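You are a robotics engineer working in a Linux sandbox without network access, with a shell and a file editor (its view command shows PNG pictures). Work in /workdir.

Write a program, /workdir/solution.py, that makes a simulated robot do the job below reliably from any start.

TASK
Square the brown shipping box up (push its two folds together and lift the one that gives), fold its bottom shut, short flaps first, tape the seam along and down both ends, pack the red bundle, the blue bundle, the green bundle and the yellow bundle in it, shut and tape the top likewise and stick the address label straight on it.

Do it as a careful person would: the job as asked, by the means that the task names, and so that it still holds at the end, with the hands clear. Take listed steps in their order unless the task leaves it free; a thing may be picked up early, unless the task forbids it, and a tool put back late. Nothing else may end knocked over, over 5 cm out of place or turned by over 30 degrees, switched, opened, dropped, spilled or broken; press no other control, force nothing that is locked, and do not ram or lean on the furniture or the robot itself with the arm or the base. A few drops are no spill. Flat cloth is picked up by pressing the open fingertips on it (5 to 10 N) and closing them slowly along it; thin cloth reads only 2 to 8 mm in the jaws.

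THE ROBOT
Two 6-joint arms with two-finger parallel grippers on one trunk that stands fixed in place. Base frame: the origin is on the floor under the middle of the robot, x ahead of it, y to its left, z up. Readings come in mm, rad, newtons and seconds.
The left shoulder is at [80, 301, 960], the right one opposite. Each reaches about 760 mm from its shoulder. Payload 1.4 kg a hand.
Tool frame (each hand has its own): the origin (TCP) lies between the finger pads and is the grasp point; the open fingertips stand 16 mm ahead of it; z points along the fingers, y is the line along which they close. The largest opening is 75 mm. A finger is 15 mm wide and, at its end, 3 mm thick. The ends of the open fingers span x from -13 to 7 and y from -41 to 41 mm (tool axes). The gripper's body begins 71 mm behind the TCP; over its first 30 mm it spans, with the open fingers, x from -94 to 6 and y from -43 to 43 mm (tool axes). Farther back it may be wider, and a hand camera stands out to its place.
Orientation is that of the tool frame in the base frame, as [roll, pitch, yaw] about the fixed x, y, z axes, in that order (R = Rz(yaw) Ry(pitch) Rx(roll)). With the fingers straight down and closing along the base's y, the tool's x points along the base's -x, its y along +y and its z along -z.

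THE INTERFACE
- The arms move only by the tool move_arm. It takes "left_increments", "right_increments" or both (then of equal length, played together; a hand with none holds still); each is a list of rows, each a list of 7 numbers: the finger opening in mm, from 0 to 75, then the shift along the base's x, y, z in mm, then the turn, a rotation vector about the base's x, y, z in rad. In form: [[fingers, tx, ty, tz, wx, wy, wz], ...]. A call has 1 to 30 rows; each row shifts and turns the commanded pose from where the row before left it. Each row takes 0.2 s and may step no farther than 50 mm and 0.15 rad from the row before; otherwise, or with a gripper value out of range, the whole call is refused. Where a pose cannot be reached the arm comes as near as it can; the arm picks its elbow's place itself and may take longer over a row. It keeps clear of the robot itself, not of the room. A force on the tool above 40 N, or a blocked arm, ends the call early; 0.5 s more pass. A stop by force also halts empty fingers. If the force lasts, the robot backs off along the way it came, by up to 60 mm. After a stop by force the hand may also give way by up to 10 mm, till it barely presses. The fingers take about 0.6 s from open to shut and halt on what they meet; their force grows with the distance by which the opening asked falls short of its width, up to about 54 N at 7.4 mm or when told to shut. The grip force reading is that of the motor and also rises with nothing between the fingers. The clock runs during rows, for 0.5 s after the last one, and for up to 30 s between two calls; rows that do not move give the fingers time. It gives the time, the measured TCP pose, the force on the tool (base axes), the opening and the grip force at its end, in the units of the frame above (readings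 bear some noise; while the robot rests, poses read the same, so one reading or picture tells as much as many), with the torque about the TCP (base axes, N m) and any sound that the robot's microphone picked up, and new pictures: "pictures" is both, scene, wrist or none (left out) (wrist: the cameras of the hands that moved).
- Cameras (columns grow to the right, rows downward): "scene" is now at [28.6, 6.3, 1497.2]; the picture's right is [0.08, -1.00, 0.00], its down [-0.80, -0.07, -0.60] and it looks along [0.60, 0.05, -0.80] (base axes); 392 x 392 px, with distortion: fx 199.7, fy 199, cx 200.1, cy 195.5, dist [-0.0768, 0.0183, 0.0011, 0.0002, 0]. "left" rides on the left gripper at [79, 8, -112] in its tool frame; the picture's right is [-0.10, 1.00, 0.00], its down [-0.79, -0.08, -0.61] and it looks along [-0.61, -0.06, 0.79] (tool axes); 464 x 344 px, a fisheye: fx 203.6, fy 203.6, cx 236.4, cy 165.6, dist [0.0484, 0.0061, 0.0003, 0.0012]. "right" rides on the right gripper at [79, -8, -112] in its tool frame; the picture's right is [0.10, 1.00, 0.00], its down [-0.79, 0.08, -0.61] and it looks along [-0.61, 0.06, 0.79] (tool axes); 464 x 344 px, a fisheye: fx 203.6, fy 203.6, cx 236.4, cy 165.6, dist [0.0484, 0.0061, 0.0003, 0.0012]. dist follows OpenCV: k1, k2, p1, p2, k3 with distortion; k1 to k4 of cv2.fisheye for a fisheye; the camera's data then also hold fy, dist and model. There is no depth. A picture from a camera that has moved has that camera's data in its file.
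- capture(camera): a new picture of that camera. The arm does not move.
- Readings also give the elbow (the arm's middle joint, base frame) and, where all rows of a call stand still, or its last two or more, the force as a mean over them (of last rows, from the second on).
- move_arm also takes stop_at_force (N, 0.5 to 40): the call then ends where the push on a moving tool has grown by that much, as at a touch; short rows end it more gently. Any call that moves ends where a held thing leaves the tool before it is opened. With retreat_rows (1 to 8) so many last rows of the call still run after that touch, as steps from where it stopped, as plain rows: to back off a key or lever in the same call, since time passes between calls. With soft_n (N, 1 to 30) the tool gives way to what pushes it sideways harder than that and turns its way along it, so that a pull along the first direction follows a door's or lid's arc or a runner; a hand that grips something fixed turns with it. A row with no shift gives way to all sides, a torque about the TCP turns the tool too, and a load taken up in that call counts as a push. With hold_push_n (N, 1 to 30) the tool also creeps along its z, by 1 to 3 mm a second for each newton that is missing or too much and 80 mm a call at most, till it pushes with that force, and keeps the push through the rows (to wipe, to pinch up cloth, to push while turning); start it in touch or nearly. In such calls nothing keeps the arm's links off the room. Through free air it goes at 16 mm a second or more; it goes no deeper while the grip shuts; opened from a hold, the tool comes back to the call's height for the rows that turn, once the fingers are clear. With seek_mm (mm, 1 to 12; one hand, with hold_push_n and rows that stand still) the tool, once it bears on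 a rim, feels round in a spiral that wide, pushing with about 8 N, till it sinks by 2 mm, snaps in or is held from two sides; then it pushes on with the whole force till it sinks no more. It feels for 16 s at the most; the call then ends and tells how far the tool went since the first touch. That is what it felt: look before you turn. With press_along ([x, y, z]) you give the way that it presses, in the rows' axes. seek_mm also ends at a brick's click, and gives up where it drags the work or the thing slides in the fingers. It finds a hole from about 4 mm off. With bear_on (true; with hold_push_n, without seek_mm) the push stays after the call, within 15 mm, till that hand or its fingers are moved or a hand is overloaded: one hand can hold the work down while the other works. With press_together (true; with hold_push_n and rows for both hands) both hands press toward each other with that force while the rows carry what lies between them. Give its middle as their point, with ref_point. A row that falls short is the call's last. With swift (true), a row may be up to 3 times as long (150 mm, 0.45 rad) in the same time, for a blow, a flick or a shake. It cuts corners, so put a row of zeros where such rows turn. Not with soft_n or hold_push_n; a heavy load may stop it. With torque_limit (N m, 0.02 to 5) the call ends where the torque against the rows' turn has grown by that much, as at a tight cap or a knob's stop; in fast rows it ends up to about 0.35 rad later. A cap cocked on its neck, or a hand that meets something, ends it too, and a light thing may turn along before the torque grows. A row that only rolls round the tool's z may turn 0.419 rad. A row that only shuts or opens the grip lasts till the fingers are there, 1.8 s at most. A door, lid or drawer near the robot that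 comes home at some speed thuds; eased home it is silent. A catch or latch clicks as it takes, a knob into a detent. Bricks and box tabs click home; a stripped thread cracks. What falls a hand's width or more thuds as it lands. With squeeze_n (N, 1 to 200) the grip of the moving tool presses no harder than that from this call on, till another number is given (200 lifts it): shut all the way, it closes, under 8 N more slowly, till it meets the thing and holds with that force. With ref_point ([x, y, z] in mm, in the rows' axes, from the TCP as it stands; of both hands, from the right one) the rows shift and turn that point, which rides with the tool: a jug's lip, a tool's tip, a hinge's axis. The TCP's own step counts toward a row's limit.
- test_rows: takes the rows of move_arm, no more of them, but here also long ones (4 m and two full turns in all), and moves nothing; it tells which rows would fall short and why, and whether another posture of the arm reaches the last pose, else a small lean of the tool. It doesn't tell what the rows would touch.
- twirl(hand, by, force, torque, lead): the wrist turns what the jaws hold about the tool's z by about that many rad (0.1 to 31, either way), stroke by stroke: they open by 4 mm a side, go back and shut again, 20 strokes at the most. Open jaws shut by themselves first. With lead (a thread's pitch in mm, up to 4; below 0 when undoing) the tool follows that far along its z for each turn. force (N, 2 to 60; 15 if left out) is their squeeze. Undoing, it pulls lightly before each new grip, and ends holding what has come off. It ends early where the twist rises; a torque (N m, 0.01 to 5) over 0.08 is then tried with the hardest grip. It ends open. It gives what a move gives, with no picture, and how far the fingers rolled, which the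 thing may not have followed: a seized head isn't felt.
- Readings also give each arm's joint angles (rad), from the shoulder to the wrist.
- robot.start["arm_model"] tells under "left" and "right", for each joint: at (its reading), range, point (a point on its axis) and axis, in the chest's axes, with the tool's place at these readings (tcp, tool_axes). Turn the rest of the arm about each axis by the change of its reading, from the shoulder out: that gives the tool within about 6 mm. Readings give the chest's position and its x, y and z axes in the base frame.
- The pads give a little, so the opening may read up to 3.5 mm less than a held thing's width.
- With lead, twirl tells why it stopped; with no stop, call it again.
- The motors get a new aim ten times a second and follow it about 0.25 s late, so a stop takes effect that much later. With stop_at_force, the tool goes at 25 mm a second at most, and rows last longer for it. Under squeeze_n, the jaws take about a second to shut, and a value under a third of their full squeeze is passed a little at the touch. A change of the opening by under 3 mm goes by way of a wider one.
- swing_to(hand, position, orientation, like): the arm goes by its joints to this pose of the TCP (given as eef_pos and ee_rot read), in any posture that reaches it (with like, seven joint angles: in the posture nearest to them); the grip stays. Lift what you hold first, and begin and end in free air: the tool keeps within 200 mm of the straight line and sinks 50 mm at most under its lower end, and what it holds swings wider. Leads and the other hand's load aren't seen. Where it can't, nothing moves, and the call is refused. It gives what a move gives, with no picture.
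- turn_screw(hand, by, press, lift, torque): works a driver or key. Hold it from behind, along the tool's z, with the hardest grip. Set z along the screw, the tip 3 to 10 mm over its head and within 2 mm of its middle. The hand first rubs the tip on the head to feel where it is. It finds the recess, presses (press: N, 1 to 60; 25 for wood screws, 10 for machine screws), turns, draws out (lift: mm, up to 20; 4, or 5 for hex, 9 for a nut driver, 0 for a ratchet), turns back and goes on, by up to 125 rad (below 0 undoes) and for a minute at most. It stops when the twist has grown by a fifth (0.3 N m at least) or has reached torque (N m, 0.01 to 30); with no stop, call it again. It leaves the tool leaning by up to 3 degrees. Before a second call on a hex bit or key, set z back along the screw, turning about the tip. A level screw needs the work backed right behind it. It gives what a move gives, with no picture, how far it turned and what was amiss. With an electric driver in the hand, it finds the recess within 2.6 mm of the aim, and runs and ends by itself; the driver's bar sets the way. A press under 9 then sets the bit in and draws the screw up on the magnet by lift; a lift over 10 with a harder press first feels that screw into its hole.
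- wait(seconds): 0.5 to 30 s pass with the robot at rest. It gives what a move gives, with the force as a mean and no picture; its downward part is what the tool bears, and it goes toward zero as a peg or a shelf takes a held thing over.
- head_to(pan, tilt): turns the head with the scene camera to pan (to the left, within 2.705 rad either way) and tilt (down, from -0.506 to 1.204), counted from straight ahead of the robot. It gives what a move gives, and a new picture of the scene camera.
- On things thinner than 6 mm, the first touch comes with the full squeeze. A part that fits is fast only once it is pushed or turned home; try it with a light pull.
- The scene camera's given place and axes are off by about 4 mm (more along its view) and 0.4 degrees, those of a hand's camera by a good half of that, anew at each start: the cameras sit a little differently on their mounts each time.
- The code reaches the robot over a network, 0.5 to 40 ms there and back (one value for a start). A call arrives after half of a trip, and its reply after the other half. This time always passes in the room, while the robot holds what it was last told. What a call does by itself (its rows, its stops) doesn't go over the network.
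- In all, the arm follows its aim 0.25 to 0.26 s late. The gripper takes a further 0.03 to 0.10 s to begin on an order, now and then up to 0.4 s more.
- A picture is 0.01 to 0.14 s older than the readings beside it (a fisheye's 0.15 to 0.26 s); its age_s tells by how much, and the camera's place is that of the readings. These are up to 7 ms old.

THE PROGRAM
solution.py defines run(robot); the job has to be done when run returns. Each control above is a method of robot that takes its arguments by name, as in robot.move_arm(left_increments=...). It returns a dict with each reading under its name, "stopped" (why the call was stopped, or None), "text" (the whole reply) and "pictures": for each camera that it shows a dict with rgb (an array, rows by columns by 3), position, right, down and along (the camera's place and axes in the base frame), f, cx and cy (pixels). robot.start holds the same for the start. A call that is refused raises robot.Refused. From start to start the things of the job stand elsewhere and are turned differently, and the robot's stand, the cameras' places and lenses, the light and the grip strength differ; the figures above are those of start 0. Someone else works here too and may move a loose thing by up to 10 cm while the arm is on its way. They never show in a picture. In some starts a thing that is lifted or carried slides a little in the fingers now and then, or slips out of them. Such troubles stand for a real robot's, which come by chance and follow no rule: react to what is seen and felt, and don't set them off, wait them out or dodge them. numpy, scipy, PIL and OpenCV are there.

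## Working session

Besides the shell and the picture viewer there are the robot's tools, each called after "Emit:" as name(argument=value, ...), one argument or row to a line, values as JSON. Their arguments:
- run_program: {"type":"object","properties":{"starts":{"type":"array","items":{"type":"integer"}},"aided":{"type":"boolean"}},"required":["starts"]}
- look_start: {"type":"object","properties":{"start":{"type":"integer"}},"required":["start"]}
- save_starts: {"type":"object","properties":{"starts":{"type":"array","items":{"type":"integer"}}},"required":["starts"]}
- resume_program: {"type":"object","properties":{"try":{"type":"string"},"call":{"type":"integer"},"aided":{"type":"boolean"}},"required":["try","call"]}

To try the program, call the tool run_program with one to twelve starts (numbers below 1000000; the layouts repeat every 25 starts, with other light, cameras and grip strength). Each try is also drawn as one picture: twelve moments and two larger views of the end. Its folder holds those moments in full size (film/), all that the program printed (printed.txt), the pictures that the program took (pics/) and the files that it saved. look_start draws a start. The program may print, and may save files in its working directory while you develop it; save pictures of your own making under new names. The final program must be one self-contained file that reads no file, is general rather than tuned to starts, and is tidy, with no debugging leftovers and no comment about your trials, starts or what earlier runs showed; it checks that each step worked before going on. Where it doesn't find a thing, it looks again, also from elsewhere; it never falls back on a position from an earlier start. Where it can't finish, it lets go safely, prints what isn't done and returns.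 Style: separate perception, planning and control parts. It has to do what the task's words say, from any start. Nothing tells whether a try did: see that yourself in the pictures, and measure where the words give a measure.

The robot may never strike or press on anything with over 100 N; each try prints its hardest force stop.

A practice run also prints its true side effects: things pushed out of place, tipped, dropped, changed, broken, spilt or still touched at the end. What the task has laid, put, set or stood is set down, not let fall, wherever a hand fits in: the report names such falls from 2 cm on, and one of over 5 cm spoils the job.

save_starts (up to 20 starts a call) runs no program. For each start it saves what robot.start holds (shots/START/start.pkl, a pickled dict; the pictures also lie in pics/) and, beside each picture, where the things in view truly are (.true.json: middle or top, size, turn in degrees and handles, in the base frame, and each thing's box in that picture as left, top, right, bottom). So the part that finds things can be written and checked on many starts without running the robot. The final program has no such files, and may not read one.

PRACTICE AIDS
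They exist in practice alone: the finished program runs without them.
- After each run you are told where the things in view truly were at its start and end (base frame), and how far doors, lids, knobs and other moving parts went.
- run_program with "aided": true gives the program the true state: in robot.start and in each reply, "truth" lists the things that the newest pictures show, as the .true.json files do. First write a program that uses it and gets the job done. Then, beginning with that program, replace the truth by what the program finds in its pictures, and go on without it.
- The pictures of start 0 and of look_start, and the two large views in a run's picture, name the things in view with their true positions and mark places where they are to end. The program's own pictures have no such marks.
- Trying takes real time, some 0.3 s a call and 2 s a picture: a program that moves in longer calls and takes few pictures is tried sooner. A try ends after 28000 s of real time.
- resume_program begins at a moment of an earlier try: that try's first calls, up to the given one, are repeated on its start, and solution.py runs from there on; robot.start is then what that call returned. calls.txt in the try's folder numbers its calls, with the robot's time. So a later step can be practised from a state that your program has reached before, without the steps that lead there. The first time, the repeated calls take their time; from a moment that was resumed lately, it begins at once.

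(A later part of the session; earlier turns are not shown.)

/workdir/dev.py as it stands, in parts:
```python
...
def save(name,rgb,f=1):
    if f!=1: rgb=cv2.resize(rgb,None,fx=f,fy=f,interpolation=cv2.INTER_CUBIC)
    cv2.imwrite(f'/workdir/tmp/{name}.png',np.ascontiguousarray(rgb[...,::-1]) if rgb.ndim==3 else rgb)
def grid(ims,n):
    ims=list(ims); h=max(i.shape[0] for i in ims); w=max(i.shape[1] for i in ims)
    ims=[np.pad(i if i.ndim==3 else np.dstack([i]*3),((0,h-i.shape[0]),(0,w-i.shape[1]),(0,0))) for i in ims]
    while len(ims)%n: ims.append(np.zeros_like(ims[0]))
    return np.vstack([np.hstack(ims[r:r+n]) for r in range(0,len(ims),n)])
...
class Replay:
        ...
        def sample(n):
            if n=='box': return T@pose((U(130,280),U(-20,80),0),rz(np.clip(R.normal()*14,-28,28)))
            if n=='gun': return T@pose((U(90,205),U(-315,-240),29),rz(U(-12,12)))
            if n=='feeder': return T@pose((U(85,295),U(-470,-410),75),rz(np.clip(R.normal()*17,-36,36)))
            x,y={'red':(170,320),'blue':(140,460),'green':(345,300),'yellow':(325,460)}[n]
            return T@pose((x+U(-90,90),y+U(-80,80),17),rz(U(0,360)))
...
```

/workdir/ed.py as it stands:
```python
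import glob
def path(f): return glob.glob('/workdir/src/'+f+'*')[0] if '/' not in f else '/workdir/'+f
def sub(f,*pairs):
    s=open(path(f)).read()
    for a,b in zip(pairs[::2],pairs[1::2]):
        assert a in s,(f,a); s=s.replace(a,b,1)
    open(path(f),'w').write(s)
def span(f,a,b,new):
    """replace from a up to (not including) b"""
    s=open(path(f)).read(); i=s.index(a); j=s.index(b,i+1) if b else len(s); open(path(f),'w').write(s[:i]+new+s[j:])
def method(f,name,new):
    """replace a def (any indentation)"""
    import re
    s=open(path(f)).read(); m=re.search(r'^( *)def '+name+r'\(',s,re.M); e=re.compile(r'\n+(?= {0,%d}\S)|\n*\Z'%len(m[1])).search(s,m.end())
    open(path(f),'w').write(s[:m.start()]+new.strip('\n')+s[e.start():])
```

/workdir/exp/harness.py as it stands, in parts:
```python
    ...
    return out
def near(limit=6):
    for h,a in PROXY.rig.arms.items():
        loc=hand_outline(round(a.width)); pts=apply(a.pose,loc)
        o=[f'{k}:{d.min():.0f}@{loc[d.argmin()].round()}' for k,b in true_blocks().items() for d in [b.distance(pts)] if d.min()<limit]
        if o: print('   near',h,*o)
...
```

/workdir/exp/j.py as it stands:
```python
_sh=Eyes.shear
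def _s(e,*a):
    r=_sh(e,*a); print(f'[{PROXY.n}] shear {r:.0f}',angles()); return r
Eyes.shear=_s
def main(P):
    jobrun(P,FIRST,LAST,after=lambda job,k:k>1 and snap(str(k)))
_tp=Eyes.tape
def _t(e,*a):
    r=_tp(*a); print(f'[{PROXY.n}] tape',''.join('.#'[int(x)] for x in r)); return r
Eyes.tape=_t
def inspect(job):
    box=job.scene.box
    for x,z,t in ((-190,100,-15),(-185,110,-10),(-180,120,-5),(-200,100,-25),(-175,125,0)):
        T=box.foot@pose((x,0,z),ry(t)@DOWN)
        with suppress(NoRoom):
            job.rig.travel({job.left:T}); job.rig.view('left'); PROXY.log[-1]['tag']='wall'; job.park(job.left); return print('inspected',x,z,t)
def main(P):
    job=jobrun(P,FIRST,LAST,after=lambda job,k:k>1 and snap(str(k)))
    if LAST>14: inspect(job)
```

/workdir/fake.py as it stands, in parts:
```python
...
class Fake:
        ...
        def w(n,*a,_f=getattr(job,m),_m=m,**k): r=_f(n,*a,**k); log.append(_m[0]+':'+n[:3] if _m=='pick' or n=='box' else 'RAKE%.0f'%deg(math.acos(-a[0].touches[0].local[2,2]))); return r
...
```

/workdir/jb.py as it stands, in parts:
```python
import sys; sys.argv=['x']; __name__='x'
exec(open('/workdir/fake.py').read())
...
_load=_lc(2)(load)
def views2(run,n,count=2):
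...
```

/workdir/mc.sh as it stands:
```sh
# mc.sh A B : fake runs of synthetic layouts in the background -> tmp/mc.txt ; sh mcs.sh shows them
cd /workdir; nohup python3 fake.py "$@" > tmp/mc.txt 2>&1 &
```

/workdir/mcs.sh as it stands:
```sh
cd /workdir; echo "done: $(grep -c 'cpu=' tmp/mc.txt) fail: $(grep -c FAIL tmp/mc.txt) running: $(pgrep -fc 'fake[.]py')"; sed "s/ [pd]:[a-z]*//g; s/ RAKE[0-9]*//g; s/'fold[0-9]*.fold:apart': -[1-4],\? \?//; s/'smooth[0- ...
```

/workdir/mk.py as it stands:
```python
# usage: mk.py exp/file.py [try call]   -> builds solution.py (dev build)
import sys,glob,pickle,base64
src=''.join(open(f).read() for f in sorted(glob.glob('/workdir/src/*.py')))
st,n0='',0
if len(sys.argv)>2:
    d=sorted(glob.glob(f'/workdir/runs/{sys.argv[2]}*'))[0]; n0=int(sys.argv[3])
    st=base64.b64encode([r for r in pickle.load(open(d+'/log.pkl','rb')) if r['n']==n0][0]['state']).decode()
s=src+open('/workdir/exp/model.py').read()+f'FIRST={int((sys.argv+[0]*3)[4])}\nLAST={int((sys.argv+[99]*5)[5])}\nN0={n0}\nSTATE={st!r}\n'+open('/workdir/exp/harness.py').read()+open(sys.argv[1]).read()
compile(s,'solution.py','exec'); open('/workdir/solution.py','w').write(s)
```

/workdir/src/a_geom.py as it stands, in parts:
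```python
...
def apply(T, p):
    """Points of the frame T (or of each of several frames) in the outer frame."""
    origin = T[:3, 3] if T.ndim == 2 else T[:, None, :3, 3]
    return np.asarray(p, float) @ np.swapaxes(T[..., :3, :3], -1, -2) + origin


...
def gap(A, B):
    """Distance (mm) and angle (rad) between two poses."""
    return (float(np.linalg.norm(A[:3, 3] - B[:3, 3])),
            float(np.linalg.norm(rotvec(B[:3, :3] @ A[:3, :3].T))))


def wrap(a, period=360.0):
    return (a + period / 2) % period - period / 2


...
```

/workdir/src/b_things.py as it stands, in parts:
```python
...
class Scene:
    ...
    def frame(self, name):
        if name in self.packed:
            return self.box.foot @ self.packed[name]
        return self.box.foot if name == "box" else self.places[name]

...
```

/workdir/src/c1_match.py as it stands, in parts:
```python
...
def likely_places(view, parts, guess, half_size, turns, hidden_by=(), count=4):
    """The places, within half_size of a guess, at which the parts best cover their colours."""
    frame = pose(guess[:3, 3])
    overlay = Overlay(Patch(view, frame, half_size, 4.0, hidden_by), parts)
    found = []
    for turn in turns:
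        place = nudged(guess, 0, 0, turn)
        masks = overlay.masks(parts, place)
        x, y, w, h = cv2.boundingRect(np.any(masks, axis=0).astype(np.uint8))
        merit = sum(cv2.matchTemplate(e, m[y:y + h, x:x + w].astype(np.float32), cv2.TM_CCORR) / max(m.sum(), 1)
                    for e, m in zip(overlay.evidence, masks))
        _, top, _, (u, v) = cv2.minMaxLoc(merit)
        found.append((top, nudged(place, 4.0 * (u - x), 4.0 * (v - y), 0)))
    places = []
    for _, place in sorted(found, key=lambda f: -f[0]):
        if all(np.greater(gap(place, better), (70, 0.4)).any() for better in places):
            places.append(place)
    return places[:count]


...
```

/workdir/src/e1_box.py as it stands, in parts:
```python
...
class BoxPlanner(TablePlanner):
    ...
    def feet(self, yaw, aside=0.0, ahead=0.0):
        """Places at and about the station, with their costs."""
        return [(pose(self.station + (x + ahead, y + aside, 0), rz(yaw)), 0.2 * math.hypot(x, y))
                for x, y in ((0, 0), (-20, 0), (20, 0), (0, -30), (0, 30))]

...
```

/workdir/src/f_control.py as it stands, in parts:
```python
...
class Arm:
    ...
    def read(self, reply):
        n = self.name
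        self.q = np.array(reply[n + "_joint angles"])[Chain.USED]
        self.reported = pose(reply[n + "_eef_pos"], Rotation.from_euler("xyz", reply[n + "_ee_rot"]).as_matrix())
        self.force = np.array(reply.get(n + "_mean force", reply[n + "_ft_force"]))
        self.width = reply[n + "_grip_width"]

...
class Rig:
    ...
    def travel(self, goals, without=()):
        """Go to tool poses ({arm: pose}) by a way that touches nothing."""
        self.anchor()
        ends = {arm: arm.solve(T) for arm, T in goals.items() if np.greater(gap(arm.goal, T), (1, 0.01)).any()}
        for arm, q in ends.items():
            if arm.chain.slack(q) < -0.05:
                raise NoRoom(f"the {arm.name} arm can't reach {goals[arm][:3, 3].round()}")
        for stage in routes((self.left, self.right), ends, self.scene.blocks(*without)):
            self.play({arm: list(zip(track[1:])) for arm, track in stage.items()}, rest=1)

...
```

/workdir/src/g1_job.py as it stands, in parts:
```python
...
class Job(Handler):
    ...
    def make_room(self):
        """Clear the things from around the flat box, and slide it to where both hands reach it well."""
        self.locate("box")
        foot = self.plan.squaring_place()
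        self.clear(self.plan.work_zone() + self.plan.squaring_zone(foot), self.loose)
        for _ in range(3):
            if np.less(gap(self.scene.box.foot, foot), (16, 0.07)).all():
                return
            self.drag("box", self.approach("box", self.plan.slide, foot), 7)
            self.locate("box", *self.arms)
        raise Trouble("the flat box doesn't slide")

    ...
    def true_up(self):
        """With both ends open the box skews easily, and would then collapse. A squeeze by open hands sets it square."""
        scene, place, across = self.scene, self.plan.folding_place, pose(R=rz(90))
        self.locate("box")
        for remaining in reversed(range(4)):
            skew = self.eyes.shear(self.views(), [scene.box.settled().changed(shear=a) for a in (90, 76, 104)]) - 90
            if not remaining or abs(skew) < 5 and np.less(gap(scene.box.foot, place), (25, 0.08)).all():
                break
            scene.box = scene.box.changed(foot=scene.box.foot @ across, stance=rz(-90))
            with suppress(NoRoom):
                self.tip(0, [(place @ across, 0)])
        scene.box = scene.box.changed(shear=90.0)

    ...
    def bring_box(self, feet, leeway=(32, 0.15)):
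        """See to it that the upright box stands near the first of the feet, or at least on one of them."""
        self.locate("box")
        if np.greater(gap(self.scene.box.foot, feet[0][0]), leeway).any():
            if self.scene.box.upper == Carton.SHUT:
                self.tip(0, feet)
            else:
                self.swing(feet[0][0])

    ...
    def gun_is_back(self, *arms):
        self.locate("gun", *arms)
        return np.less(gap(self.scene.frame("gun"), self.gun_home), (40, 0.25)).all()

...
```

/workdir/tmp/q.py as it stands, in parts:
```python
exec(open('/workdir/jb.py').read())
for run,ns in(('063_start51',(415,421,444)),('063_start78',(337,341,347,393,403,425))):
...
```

```bash
cd /workdir && sed -i 's/^def near(limit/def near_(limit/' exp/harness.py && python3 - <<'E'
exec(open('ed.py').read())
sub('a_','def wrap(','''def near(A, B, distance, angle):
    return bool(np.less(gap(A, B), (distance, angle)).all())


def wrap(''')
sub('c1','if all(np.greater(gap(place, better), (70, 0.4)).any() for better in places)','if not any(near(place, better, 70, 0.4) for better in places)')
sub('f_','np.greater(gap(arm.goal, T), (1, 0.01)).any()','not near(arm.goal, T, 1, 0.01)')
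sub('g1','np.less(gap(self.scene.box.foot, foot), (16, 0.07)).all()','near(self.scene.box.foot, foot, 16, 0.07)',
'np.less(gap(scene.box.foot, place), (25, 0.08)).all()','near(scene.box.foot, place, 25, 0.08)',
'np.greater(gap(self.scene.box.foot, feet[0][0]), leeway).any()','not near(self.scene.box.foot, feet[0][0], *leeway)',
'np.less(gap(self.scene.frame("gun"), self.gun_home), (40, 0.25)).all()','near(self.scene.frame("gun"), self.gun_home, 40, 0.25)')
E
grep -n "\bnear\b" src/*.py fake.py | grep -v '"""\|near(' | cut -c1-160; cat src/e2_top.py; grep -n "def \|INJECT" fake.py | cut -c1-150
```

```text
src/e1_box.py:99:        The hands take it near the side that goes up, so that it hangs right even if it pivots on the fingertips.
src/e2_top.py:124:        The bundles go to the far end, so that the near short flap can be creased down past them.
src/g1_job.py:363:            raise Trouble("the tape doesn't stick to the box's near end")
# ============================================================================
# Planning: flaps, tape, packing and the label
# ============================================================================
def folding(box, k, turn, angle):
    """Shut fingers on the outside of flap k, in the frame of the box's foot. On the short flaps they face each other."""
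    pitch = np.interp(angle, (0, 90, 135, 150), (60, 42, 25, 19)) if k < 2 else np.interp(angle, (0, 90), (60, 50))
    axes = box.HINGES[k][:3, :3] @ rz(180 + turn) @ ry(-pitch) @ DOWN
    point = apply(box.flap(k, angle), (2, (-28, 28, 0, 0)[k], 66))
    return placed(point, axes, (np.interp(angle, (30, 50), (-13, 6)), 0, 16))


def straddling(box, pitch, angle):
    """The open left hand: its right fingertip is on the left long flap, the other comes down beside the wall."""
    return placed(apply(box.flap(2, angle), (2, 0, 61)), rx(-25) @ ry(-pitch) @ DOWN, RIGHT_NAIL)


def pinching(box, k, aside, turn, pitch, angle):
    """The jaws on flap k, that far along it from its middle."""
    return box.flap(k, angle) @ pose((0, aside, 61), rz(turn) @ ry(-pitch) @ DOWN)


def rolling(box, along_seam, height, tilt):
    """The tape gun, with its roller that far toward the robot from the lid's middle, and that high over it."""
    return placed(apply(box.lid, (-along_seam, 0, height)), ry(tilt) @ rx(90), ROLLER)


def label_grasp(camera, turn, pitch=0.0):
    """The right hand's jaws over and under the label's near end, in the label's frame. Camera is 1 (left) or -1."""
    corner, aside = (KNUCKLE, -10 * camera) if camera * turn >= 0 else (NAIL, 10 * camera)
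    return placed((-36, aside - 0.3 * turn, 0), ry(pitch) @ rz(turn) @ aim(EX, camera * EY), corner)


def laying(box, side, slope, height):
    """The label's frame, when its near end is that high over the lid and its far end dips to its place."""
    ahead = 102 - math.sqrt(102 ** 2 - min(height, 55) ** 2)
    return box.foot @ placed(apply(box.lid, (ahead - 45, side, height)), ry(slope), -45 * EX)


def slipping_off(T):
    """The way by which the hand at T draws its lower finger from under the label, and leaves."""
    back = -unit(T[:3, 2] * (1, 1, 0))
    return [shifted(T, 48 * back), shifted(T, 56 * back + (0, -15, 30))]


class Planner(BoxPlanner):
    SLOTS = ((42, 12, 0), (-30, -5, 0), (42, 12, 1), (-30, -5, 1))      # a bundle's y in the box, its tilt, its layer

    def flaps(self, jobs):
        """Hands fold flaps in: {arm: (flap, start angle, end angle)}. The result is each one's pose for an angle."""
        box = self.scene.box

        def options(arm, k, start, end):
            if k == 2:
                width, manners = OPEN, [(partial(straddling, box, pitch), pitch - 30) for pitch in (12, 20, 30, 40)]
            else:
                width, manners = SHUT, [(partial(folding, box, k, turn * arm.side), turn - 15 * (k > 1))
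                                        for turn in (0, 15, 28, 38)]
            for posing, odd in manners:
                touch = Touch(arm, posing(start), width, box.flap(k, start)[:3, 0] * 25)
                poses = [box.foot @ posing(angle) for angle in np.linspace(start, end, 6)]
                yield (touch, k, posing), 0.2 * abs(odd), self.sweeps(arm, [touch.at(box.foot, 1), *poses], width, "box")

        chosen = [choose(options(arm, *job), "fold the flaps") for arm, job in jobs.items()]
        return Plan([touch for touch, *_ in chosen], result={touch.arm: manner for touch, *manner in chosen})

    def swing(self, foot, bends):
        """The left hand pinches a flap and swings the box by it. With bends, it first bends the left long flap to one."""
        box, options = self.scene.box, []
        grips = [(2, 103, -90, pitch, 34, 1.5 * abs(pitch - 66)) for pitch in (66, 56, 74) if box.upper[1]]
        if not (bends and grips):
            grips += [(k, aside, turn, pitch, 70, 0.2 * pitch + 0.1 * abs(aside) + 3 * k)
                      for k, aside, turn, pitch in product([2] if bends else range(4), (0, 45, -45), (90, -90), (0, 15, 30))
                      if not box.upper[k] and (k > 1 or not aside)]
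        for (k, *manner, width, cost), (back, up) in product(grips, ((55, 0), (15, 48))):
            start, posing = box.upper[k], partial(pinching, box, k, *manner)
            touch = Touch(self.left, posing(start), width, EZ * (up + 15 * (width > 50)) - back * posing(start)[:3, 2])
            for held in bends or [start]:
                after = box.bent(k, max(0.56 * held, start)).changed(foot=foot)
                way = [*(box.foot @ posing(angle) for angle in np.linspace(start, held, 5)),
                       *(frame @ posing(np.clip(held, 0, 51)) for frame in between(box.foot, foot, 6)),
                       foot @ posing(after.upper[k])]
                way.append(way[-1] @ inv(touch.local) @ touch.at(pose(), 1))
                options.append((Plan([touch], way, after), cost + 0.15 * up - 4 * abs(held - start),
                                self.sweeps(self.left, [touch.at(box.foot, 1), *way], width, "box")))
        return choose(options, "turn the box by a flap")

    @cached_property
    def taping_feet(self):
        """At the station, or so far to its left that the gun finds room beside the box."""
        for farthest, aside, yaw in ((455, -5, -27), (447, 25, -25), (440, 50, -24)):
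            feet = self.feet(yaw, aside, min(0, farthest - self.station[0]))
            if len(self.free_places("gun", [Block(feet[0][0], (270, 200, 400))], True, ("box", *BUNDLES))) > 8:
                break
        return feet

    def can_tape(self):
        farthest = self.scene.box.foot @ rolling(self.scene.box, -175, 10, 87) @ self.TAPING_GRASP
        return Sweep(self.right, [farthest], OPEN).reach() > 5

    def hold(self, beside=False):
        """The left hand holds both long flaps down at their near end, or just the box, beside the seam."""
        box, options = self.scene.box, []
        ways = product((0, -30), [68], (-70, -58, -45), (55, 62)) if beside else product([-78], [0], (-25, -15), (42, 50))
        for x, y, turn, pitch in ways:
            local = box.lid @ placed((x, y, 0), rz(turn) @ ry(-pitch) @ DOWN, NAIL)
            touch = Touch(self.left, local, *((45, (0, 0, 30)) if beside else (OPEN, (0, 0, 70))))
            options.append((Plan([touch]), 0.1 * (turn + pitch - x),
                            self.sweeps(self.left, touch.way_in(box.foot), touch.width, "box")))
        return choose(options, "hold the box")

    def parting(self):
        """From the foot of the tape's near end, the gun draws away till the tape parts."""
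        box, arm, options = self.scene.box, self.right, []
        for far, aside, tilt in product((175, 200, 225), (-135, -105), (55, 70, 85)):
            guns = [rolling(box, 160, -58, 42), shifted(rolling(box, far, -40, tilt), EY * aside)]
            way = between(*(box.foot @ gun @ arm.grasp for gun in guns), 4)
            if math.hypot(far - 124, aside) > 135:
                options.append((way, 0.05 * tilt, [Sweep(arm, way, arm.width, self.scene.blocks("table"), None, allow=8)]))
        return best_few(options, 1, -np.inf)[0][1]

    def lowering(self, grasp):
        """Options for taking the next bundle down into the box: tool poses in the frame of the box's foot.

        The bundles go to the far end, so that the near short flap can be creased down past them.
        """
        y, tilt, layer = self.SLOTS[len(self.scene.packed)]
        foot, inside = self.scene.box.foot, self.scene.only("box", *self.scene.packed)
        for pitch, lean in product((0, -8), (0, 12, 22)):
            axes = rx(tilt) @ ry(-pitch) @ rz(0 if grasp[0, 0] < 0 else 180)
            height = 8 + 34 * layer - (PARTS["red"][0].corners() @ axes[2]).min()
            down = pose((34, y, height), axes) @ grasp
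            top = pose(down[:3, 3] + (0, -0.4 * y, 200 - 34 * layer), ry(-lean) @ down[:3, :3])
            way = between(top, shifted(down, EZ * 15), 5) + [shifted(down, EX * (6 + 14 * layer))]
            poses = [foot @ T for T in way]
            yield way, 0.1 * lean - 0.4 * pitch, [
                Sweep(self.left, poses, 50, inside, allow=12),
                Sweep(self.left, poses[:-1], 45, inside, [PARTS["red"][0].at(inv(grasp))], allow=10)]

    def take_for_packing(self, name):
        return choose(((Plan([touch]), cost - merit, sweeps) for merit, touch in self.grasps(name, (18, 24), (4,))
                       for _, cost, sweeps in self.lowering(touch.local)), f"pack the {NAMES[name]}")

    @property
    def packing_place(self):
        return pose((max(425, self.scene.places["table"][0, 3] + 105), 90, TABLE), rz(-25))

    def peering(self):
        """The left hand over the open box, with its camera looking in."""
        return self.scene.box.foot @ pose((-10, 0, 235), ry(-22) @ DOWN)

    def gun_returns(self, home):
        return [(nudged(home, x, y, 0), 0.3 * math.hypot(x, y)) for x, y in product((-18, 0, 18), (-22, 0, 22))
                if self.room_at(footprint(PARTS["gun"]), [nudged(home, x, y, 0)], self.scene.blocks("gun", "table")) > 6]

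    def peeling(self, manner, without):
        """Options for taking the label. The steeper the hand, the wider it opens to get a finger under it."""
        feeder = self.scene.frame("feeder")
        for pitch in (15, 22, 28, 35, 42):
            local = label_grasp(*manner, pitch)
            touch = Touch(self.right, local, 22 + 0.65 * pitch, -34 * local[:3, 2])
            poses = touch.way_in(feeder)
            yield touch, 0.5 * (pitch - 15), [
                *self.sweeps(self.right, poses + [shifted(poses[-1], EZ * 110)], touch.width, "feeder", *without),
                Sweep(self.right, poses, touch.width, self.scene.only("feeder")[:1], allow=4, gain=5)]

    def peelings(self, *without):
        """The handiest ways to take the label, were these things gone: (merit, plan). The result is the grasp."""
        for camera, turns in ((1, (20, 30, 38, 45)), (1, (10, 0, -15)), (-1, (0, -12, -25, -35, -45))):
            ways = [(merit - 0.2 * abs(turn - 32), Plan([touch], result=label_grasp(camera, turn)))
                    for turn in turns for merit, touch in best_few(self.peeling((camera, turn), without), 1, 3 + 4 * len(without))]
            if ways:
                return ways
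        return []

    def sticking(self, box, grasp):
        """Options for laying the label: its side of the seam, its slope, and the turn of the hand that presses it."""
        for side, slope, turn in product((-40, 42), (19, 26, 33), (-65, -90, -115)):
            poses = [laying(box, side, slope, h) @ grasp for h in (110, 50, 15)]
            poses += slipping_off(poses[-1])
            presses = [self.smoothing(x, y, turn).at(box.foot, off)
                       for x, y, off in ((30, side, 0), (30, side + 120, 2), (-32, side, 0))]
            low = Sweep(self.right, poses[2:], 8, [part.at(box.foot) for part in box.parts], gain=4)
            pressing = Sweep(self.left, presses, 24, self.scene.only(*self.FIXED))
            yield (side, slope, turn), 0.5 * (slope - 19) - 0.1 * turn, [
                *self.sweeps(self.right, poses, 8, "box", "gun"), low, pressing, Meeting(low, pressing)]

    def label_plans(self, box, peelings):
        """Those of the peelings after which the label can be laid on this box, the best first."""
        plans = [(a + b, plan) for a, plan in peelings for b, _ in best_few(self.sticking(box, plan.result), 1, 6)]
        return [plan for _, plan in sorted(plans, key=lambda p: -p[0])]

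    def take_label(self):
        for plan in self.label_plans(self.scene.box, self.peelings()):
            return plan
        raise NoRoom("there is no room or reach to take the label and lay it on the box")

    def label_feet(self):
        """Where the box could stand for labelling and, at a high cost, on its way there."""
        peelings = self.peelings("gun", "box")
        return [(foot, cost + 0.4 * abs(yaw) + 80 * (not self.label_plans(self.scene.box.changed(foot=foot), peelings)))
                for yaw in (0, 12, 24, 36) for foot, cost in self.feet(yaw, aside=70)[:3]]

    def smoothing(self, x, y, turn):
        """The left hand's fingertips on the lid."""
        return Touch(self.left, self.scene.box.lid @ placed((x, y, 0), rz(turn) @ ry(-GRIPPING) @ DOWN, NAIL), 24, (0, 0, 30))


6:    def __init__(f): s=f.start=start(0); f.r=dict(s); f.C=chains(); f.m={h:np.array(s[h+'_joint angles'])[Chain.USED] for h in HANDS}; f.t=0
7:    def wait(f,seconds): f.t+=seconds; return f.r
8:    def head_to(f,**k): return f.r
9:    def swing_to(f,**k): f.r.update(stopped=None); return f.r
11:    def move_arm(f,**k):
21:    def move0(f,**k):
29:def jitter(S,seed):
38:def rich(x):
44:def restore(job,run,call):
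48:def go(i,seed=0,show=None,at=None):
55:    def shear(v,g): sc.box=g[0] if g[0].upright else g[0].raised(f.shear) if g[0].shear>60 else g[-1]; return sc.box.shear
58:        def w(n,*a,_f=getattr(job,m),_m=m,**k): r=_f(n,*a,**k); log.append(_m[0]+':'+n[:3] if _m=='pick' or n=='box' else 'RAKE%.0f'%deg(math.acos(
60:    def _st(_f=job.stick):
64:    def checked(tracks,*a,**k):
98:            if os.environ.get('INJECT'):
99:                f.R=np.random.default_rng([int(os.environ['INJECT']),k,i if not at else 0]); n=f.calls+f.R.integers(1,[0,45,16,10,40,50,35,30,20,20
119:def route(arm,a,b,blocks,other=None,op=None):
123:def best_few(o,*a):
127:def one(a): return go(0,at=a.split(':'))[1] if ':' in a else go(*map(int,a.split('/')),show=int(os.environ.get('SHOW',-1)))[1]
```

```bash
cd /workdir && cat > wall.py <<'E'
exec(open('/workdir/jb.py').read().replace("sys.argv=['x']","ARGV=sys.argv[1:]; sys.argv=['x']"))
ims=[]
for d in sorted(glob.glob(f'/workdir/runs/{ARGV[0]}*')):
    run=d.split('/')[-1]; L=_load(run); w=[r for r in L if r.get('tag')=='wall']
    if not w: continue
    job,(v,)=views2(run,w[0]['n'],1); box=job.scene.box
    Y,Z=np.meshgrid(np.arange(110,-110,-.5),np.arange(130,-20,-.5))
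    im=v.sample(apply(box.foot,np.dstack([Y*0-124,Y,Z]))).copy()
    for z in range(0,111,10): cv2.line(im,(0,(130-z)*2),(14 if z%50 else 30,(130-z)*2),(0,255,255))
    cv2.putText(im,run,(40,14),0,.5,(255,255,0)); ims.append(im)
save('a',grid(ims,4))
E
python3 wall.py 063 && (INJECT=2 sh mc.sh 0 1 2 3 4 9 120 121 128 129 140 141 142 143 144 145 146 147 148 149 150 151 152 153 154 155 156 157 158 159)
```

```text
(no output)
```

View /workdir/tmp/a.png

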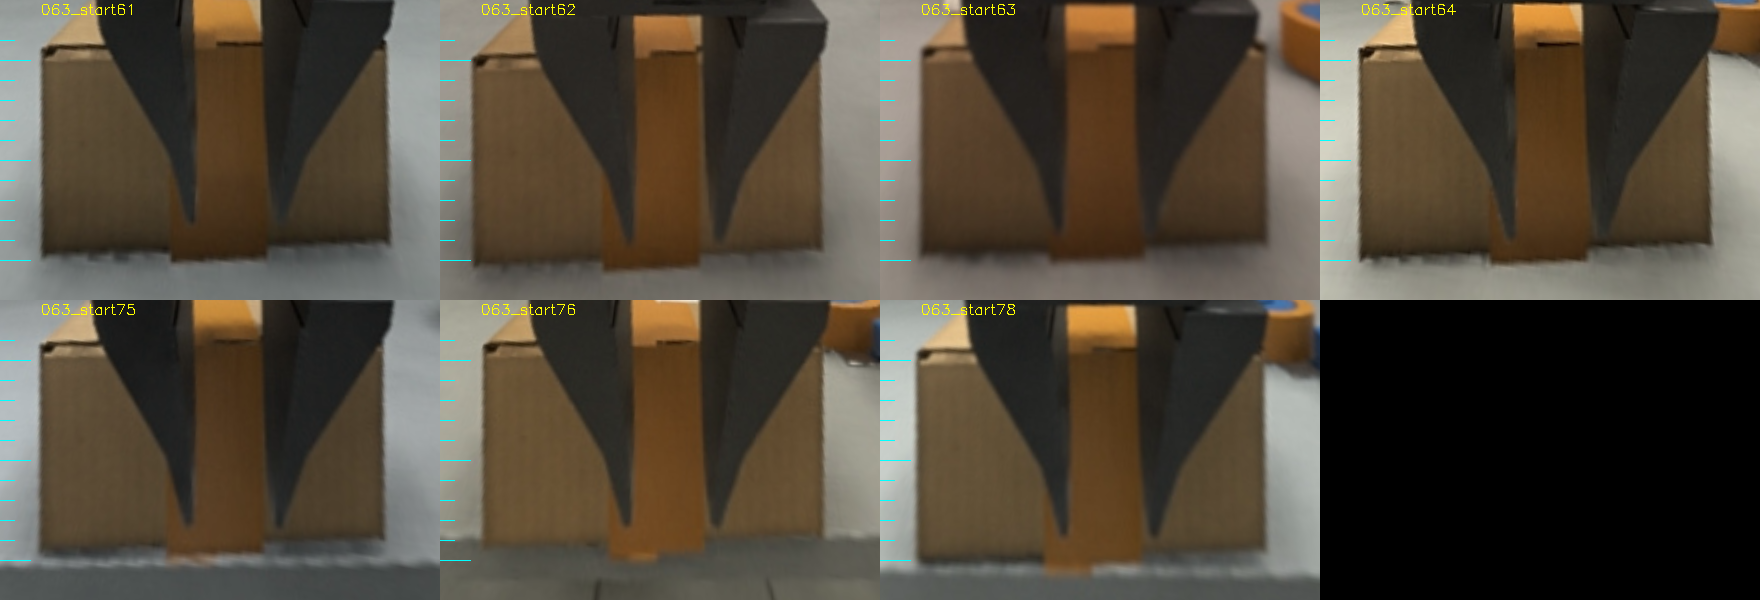

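```bash
cd /workdir && sed -i 's/    if LAST>14: inspect(job)/    if 0: inspect(job)/' exp/j.py && python3 mk.py exp/j.py && sleep 100 && sh mcs.sh | grep -v "robot stopped"
```

```text
done: 2 fail: 0 running: 3
```

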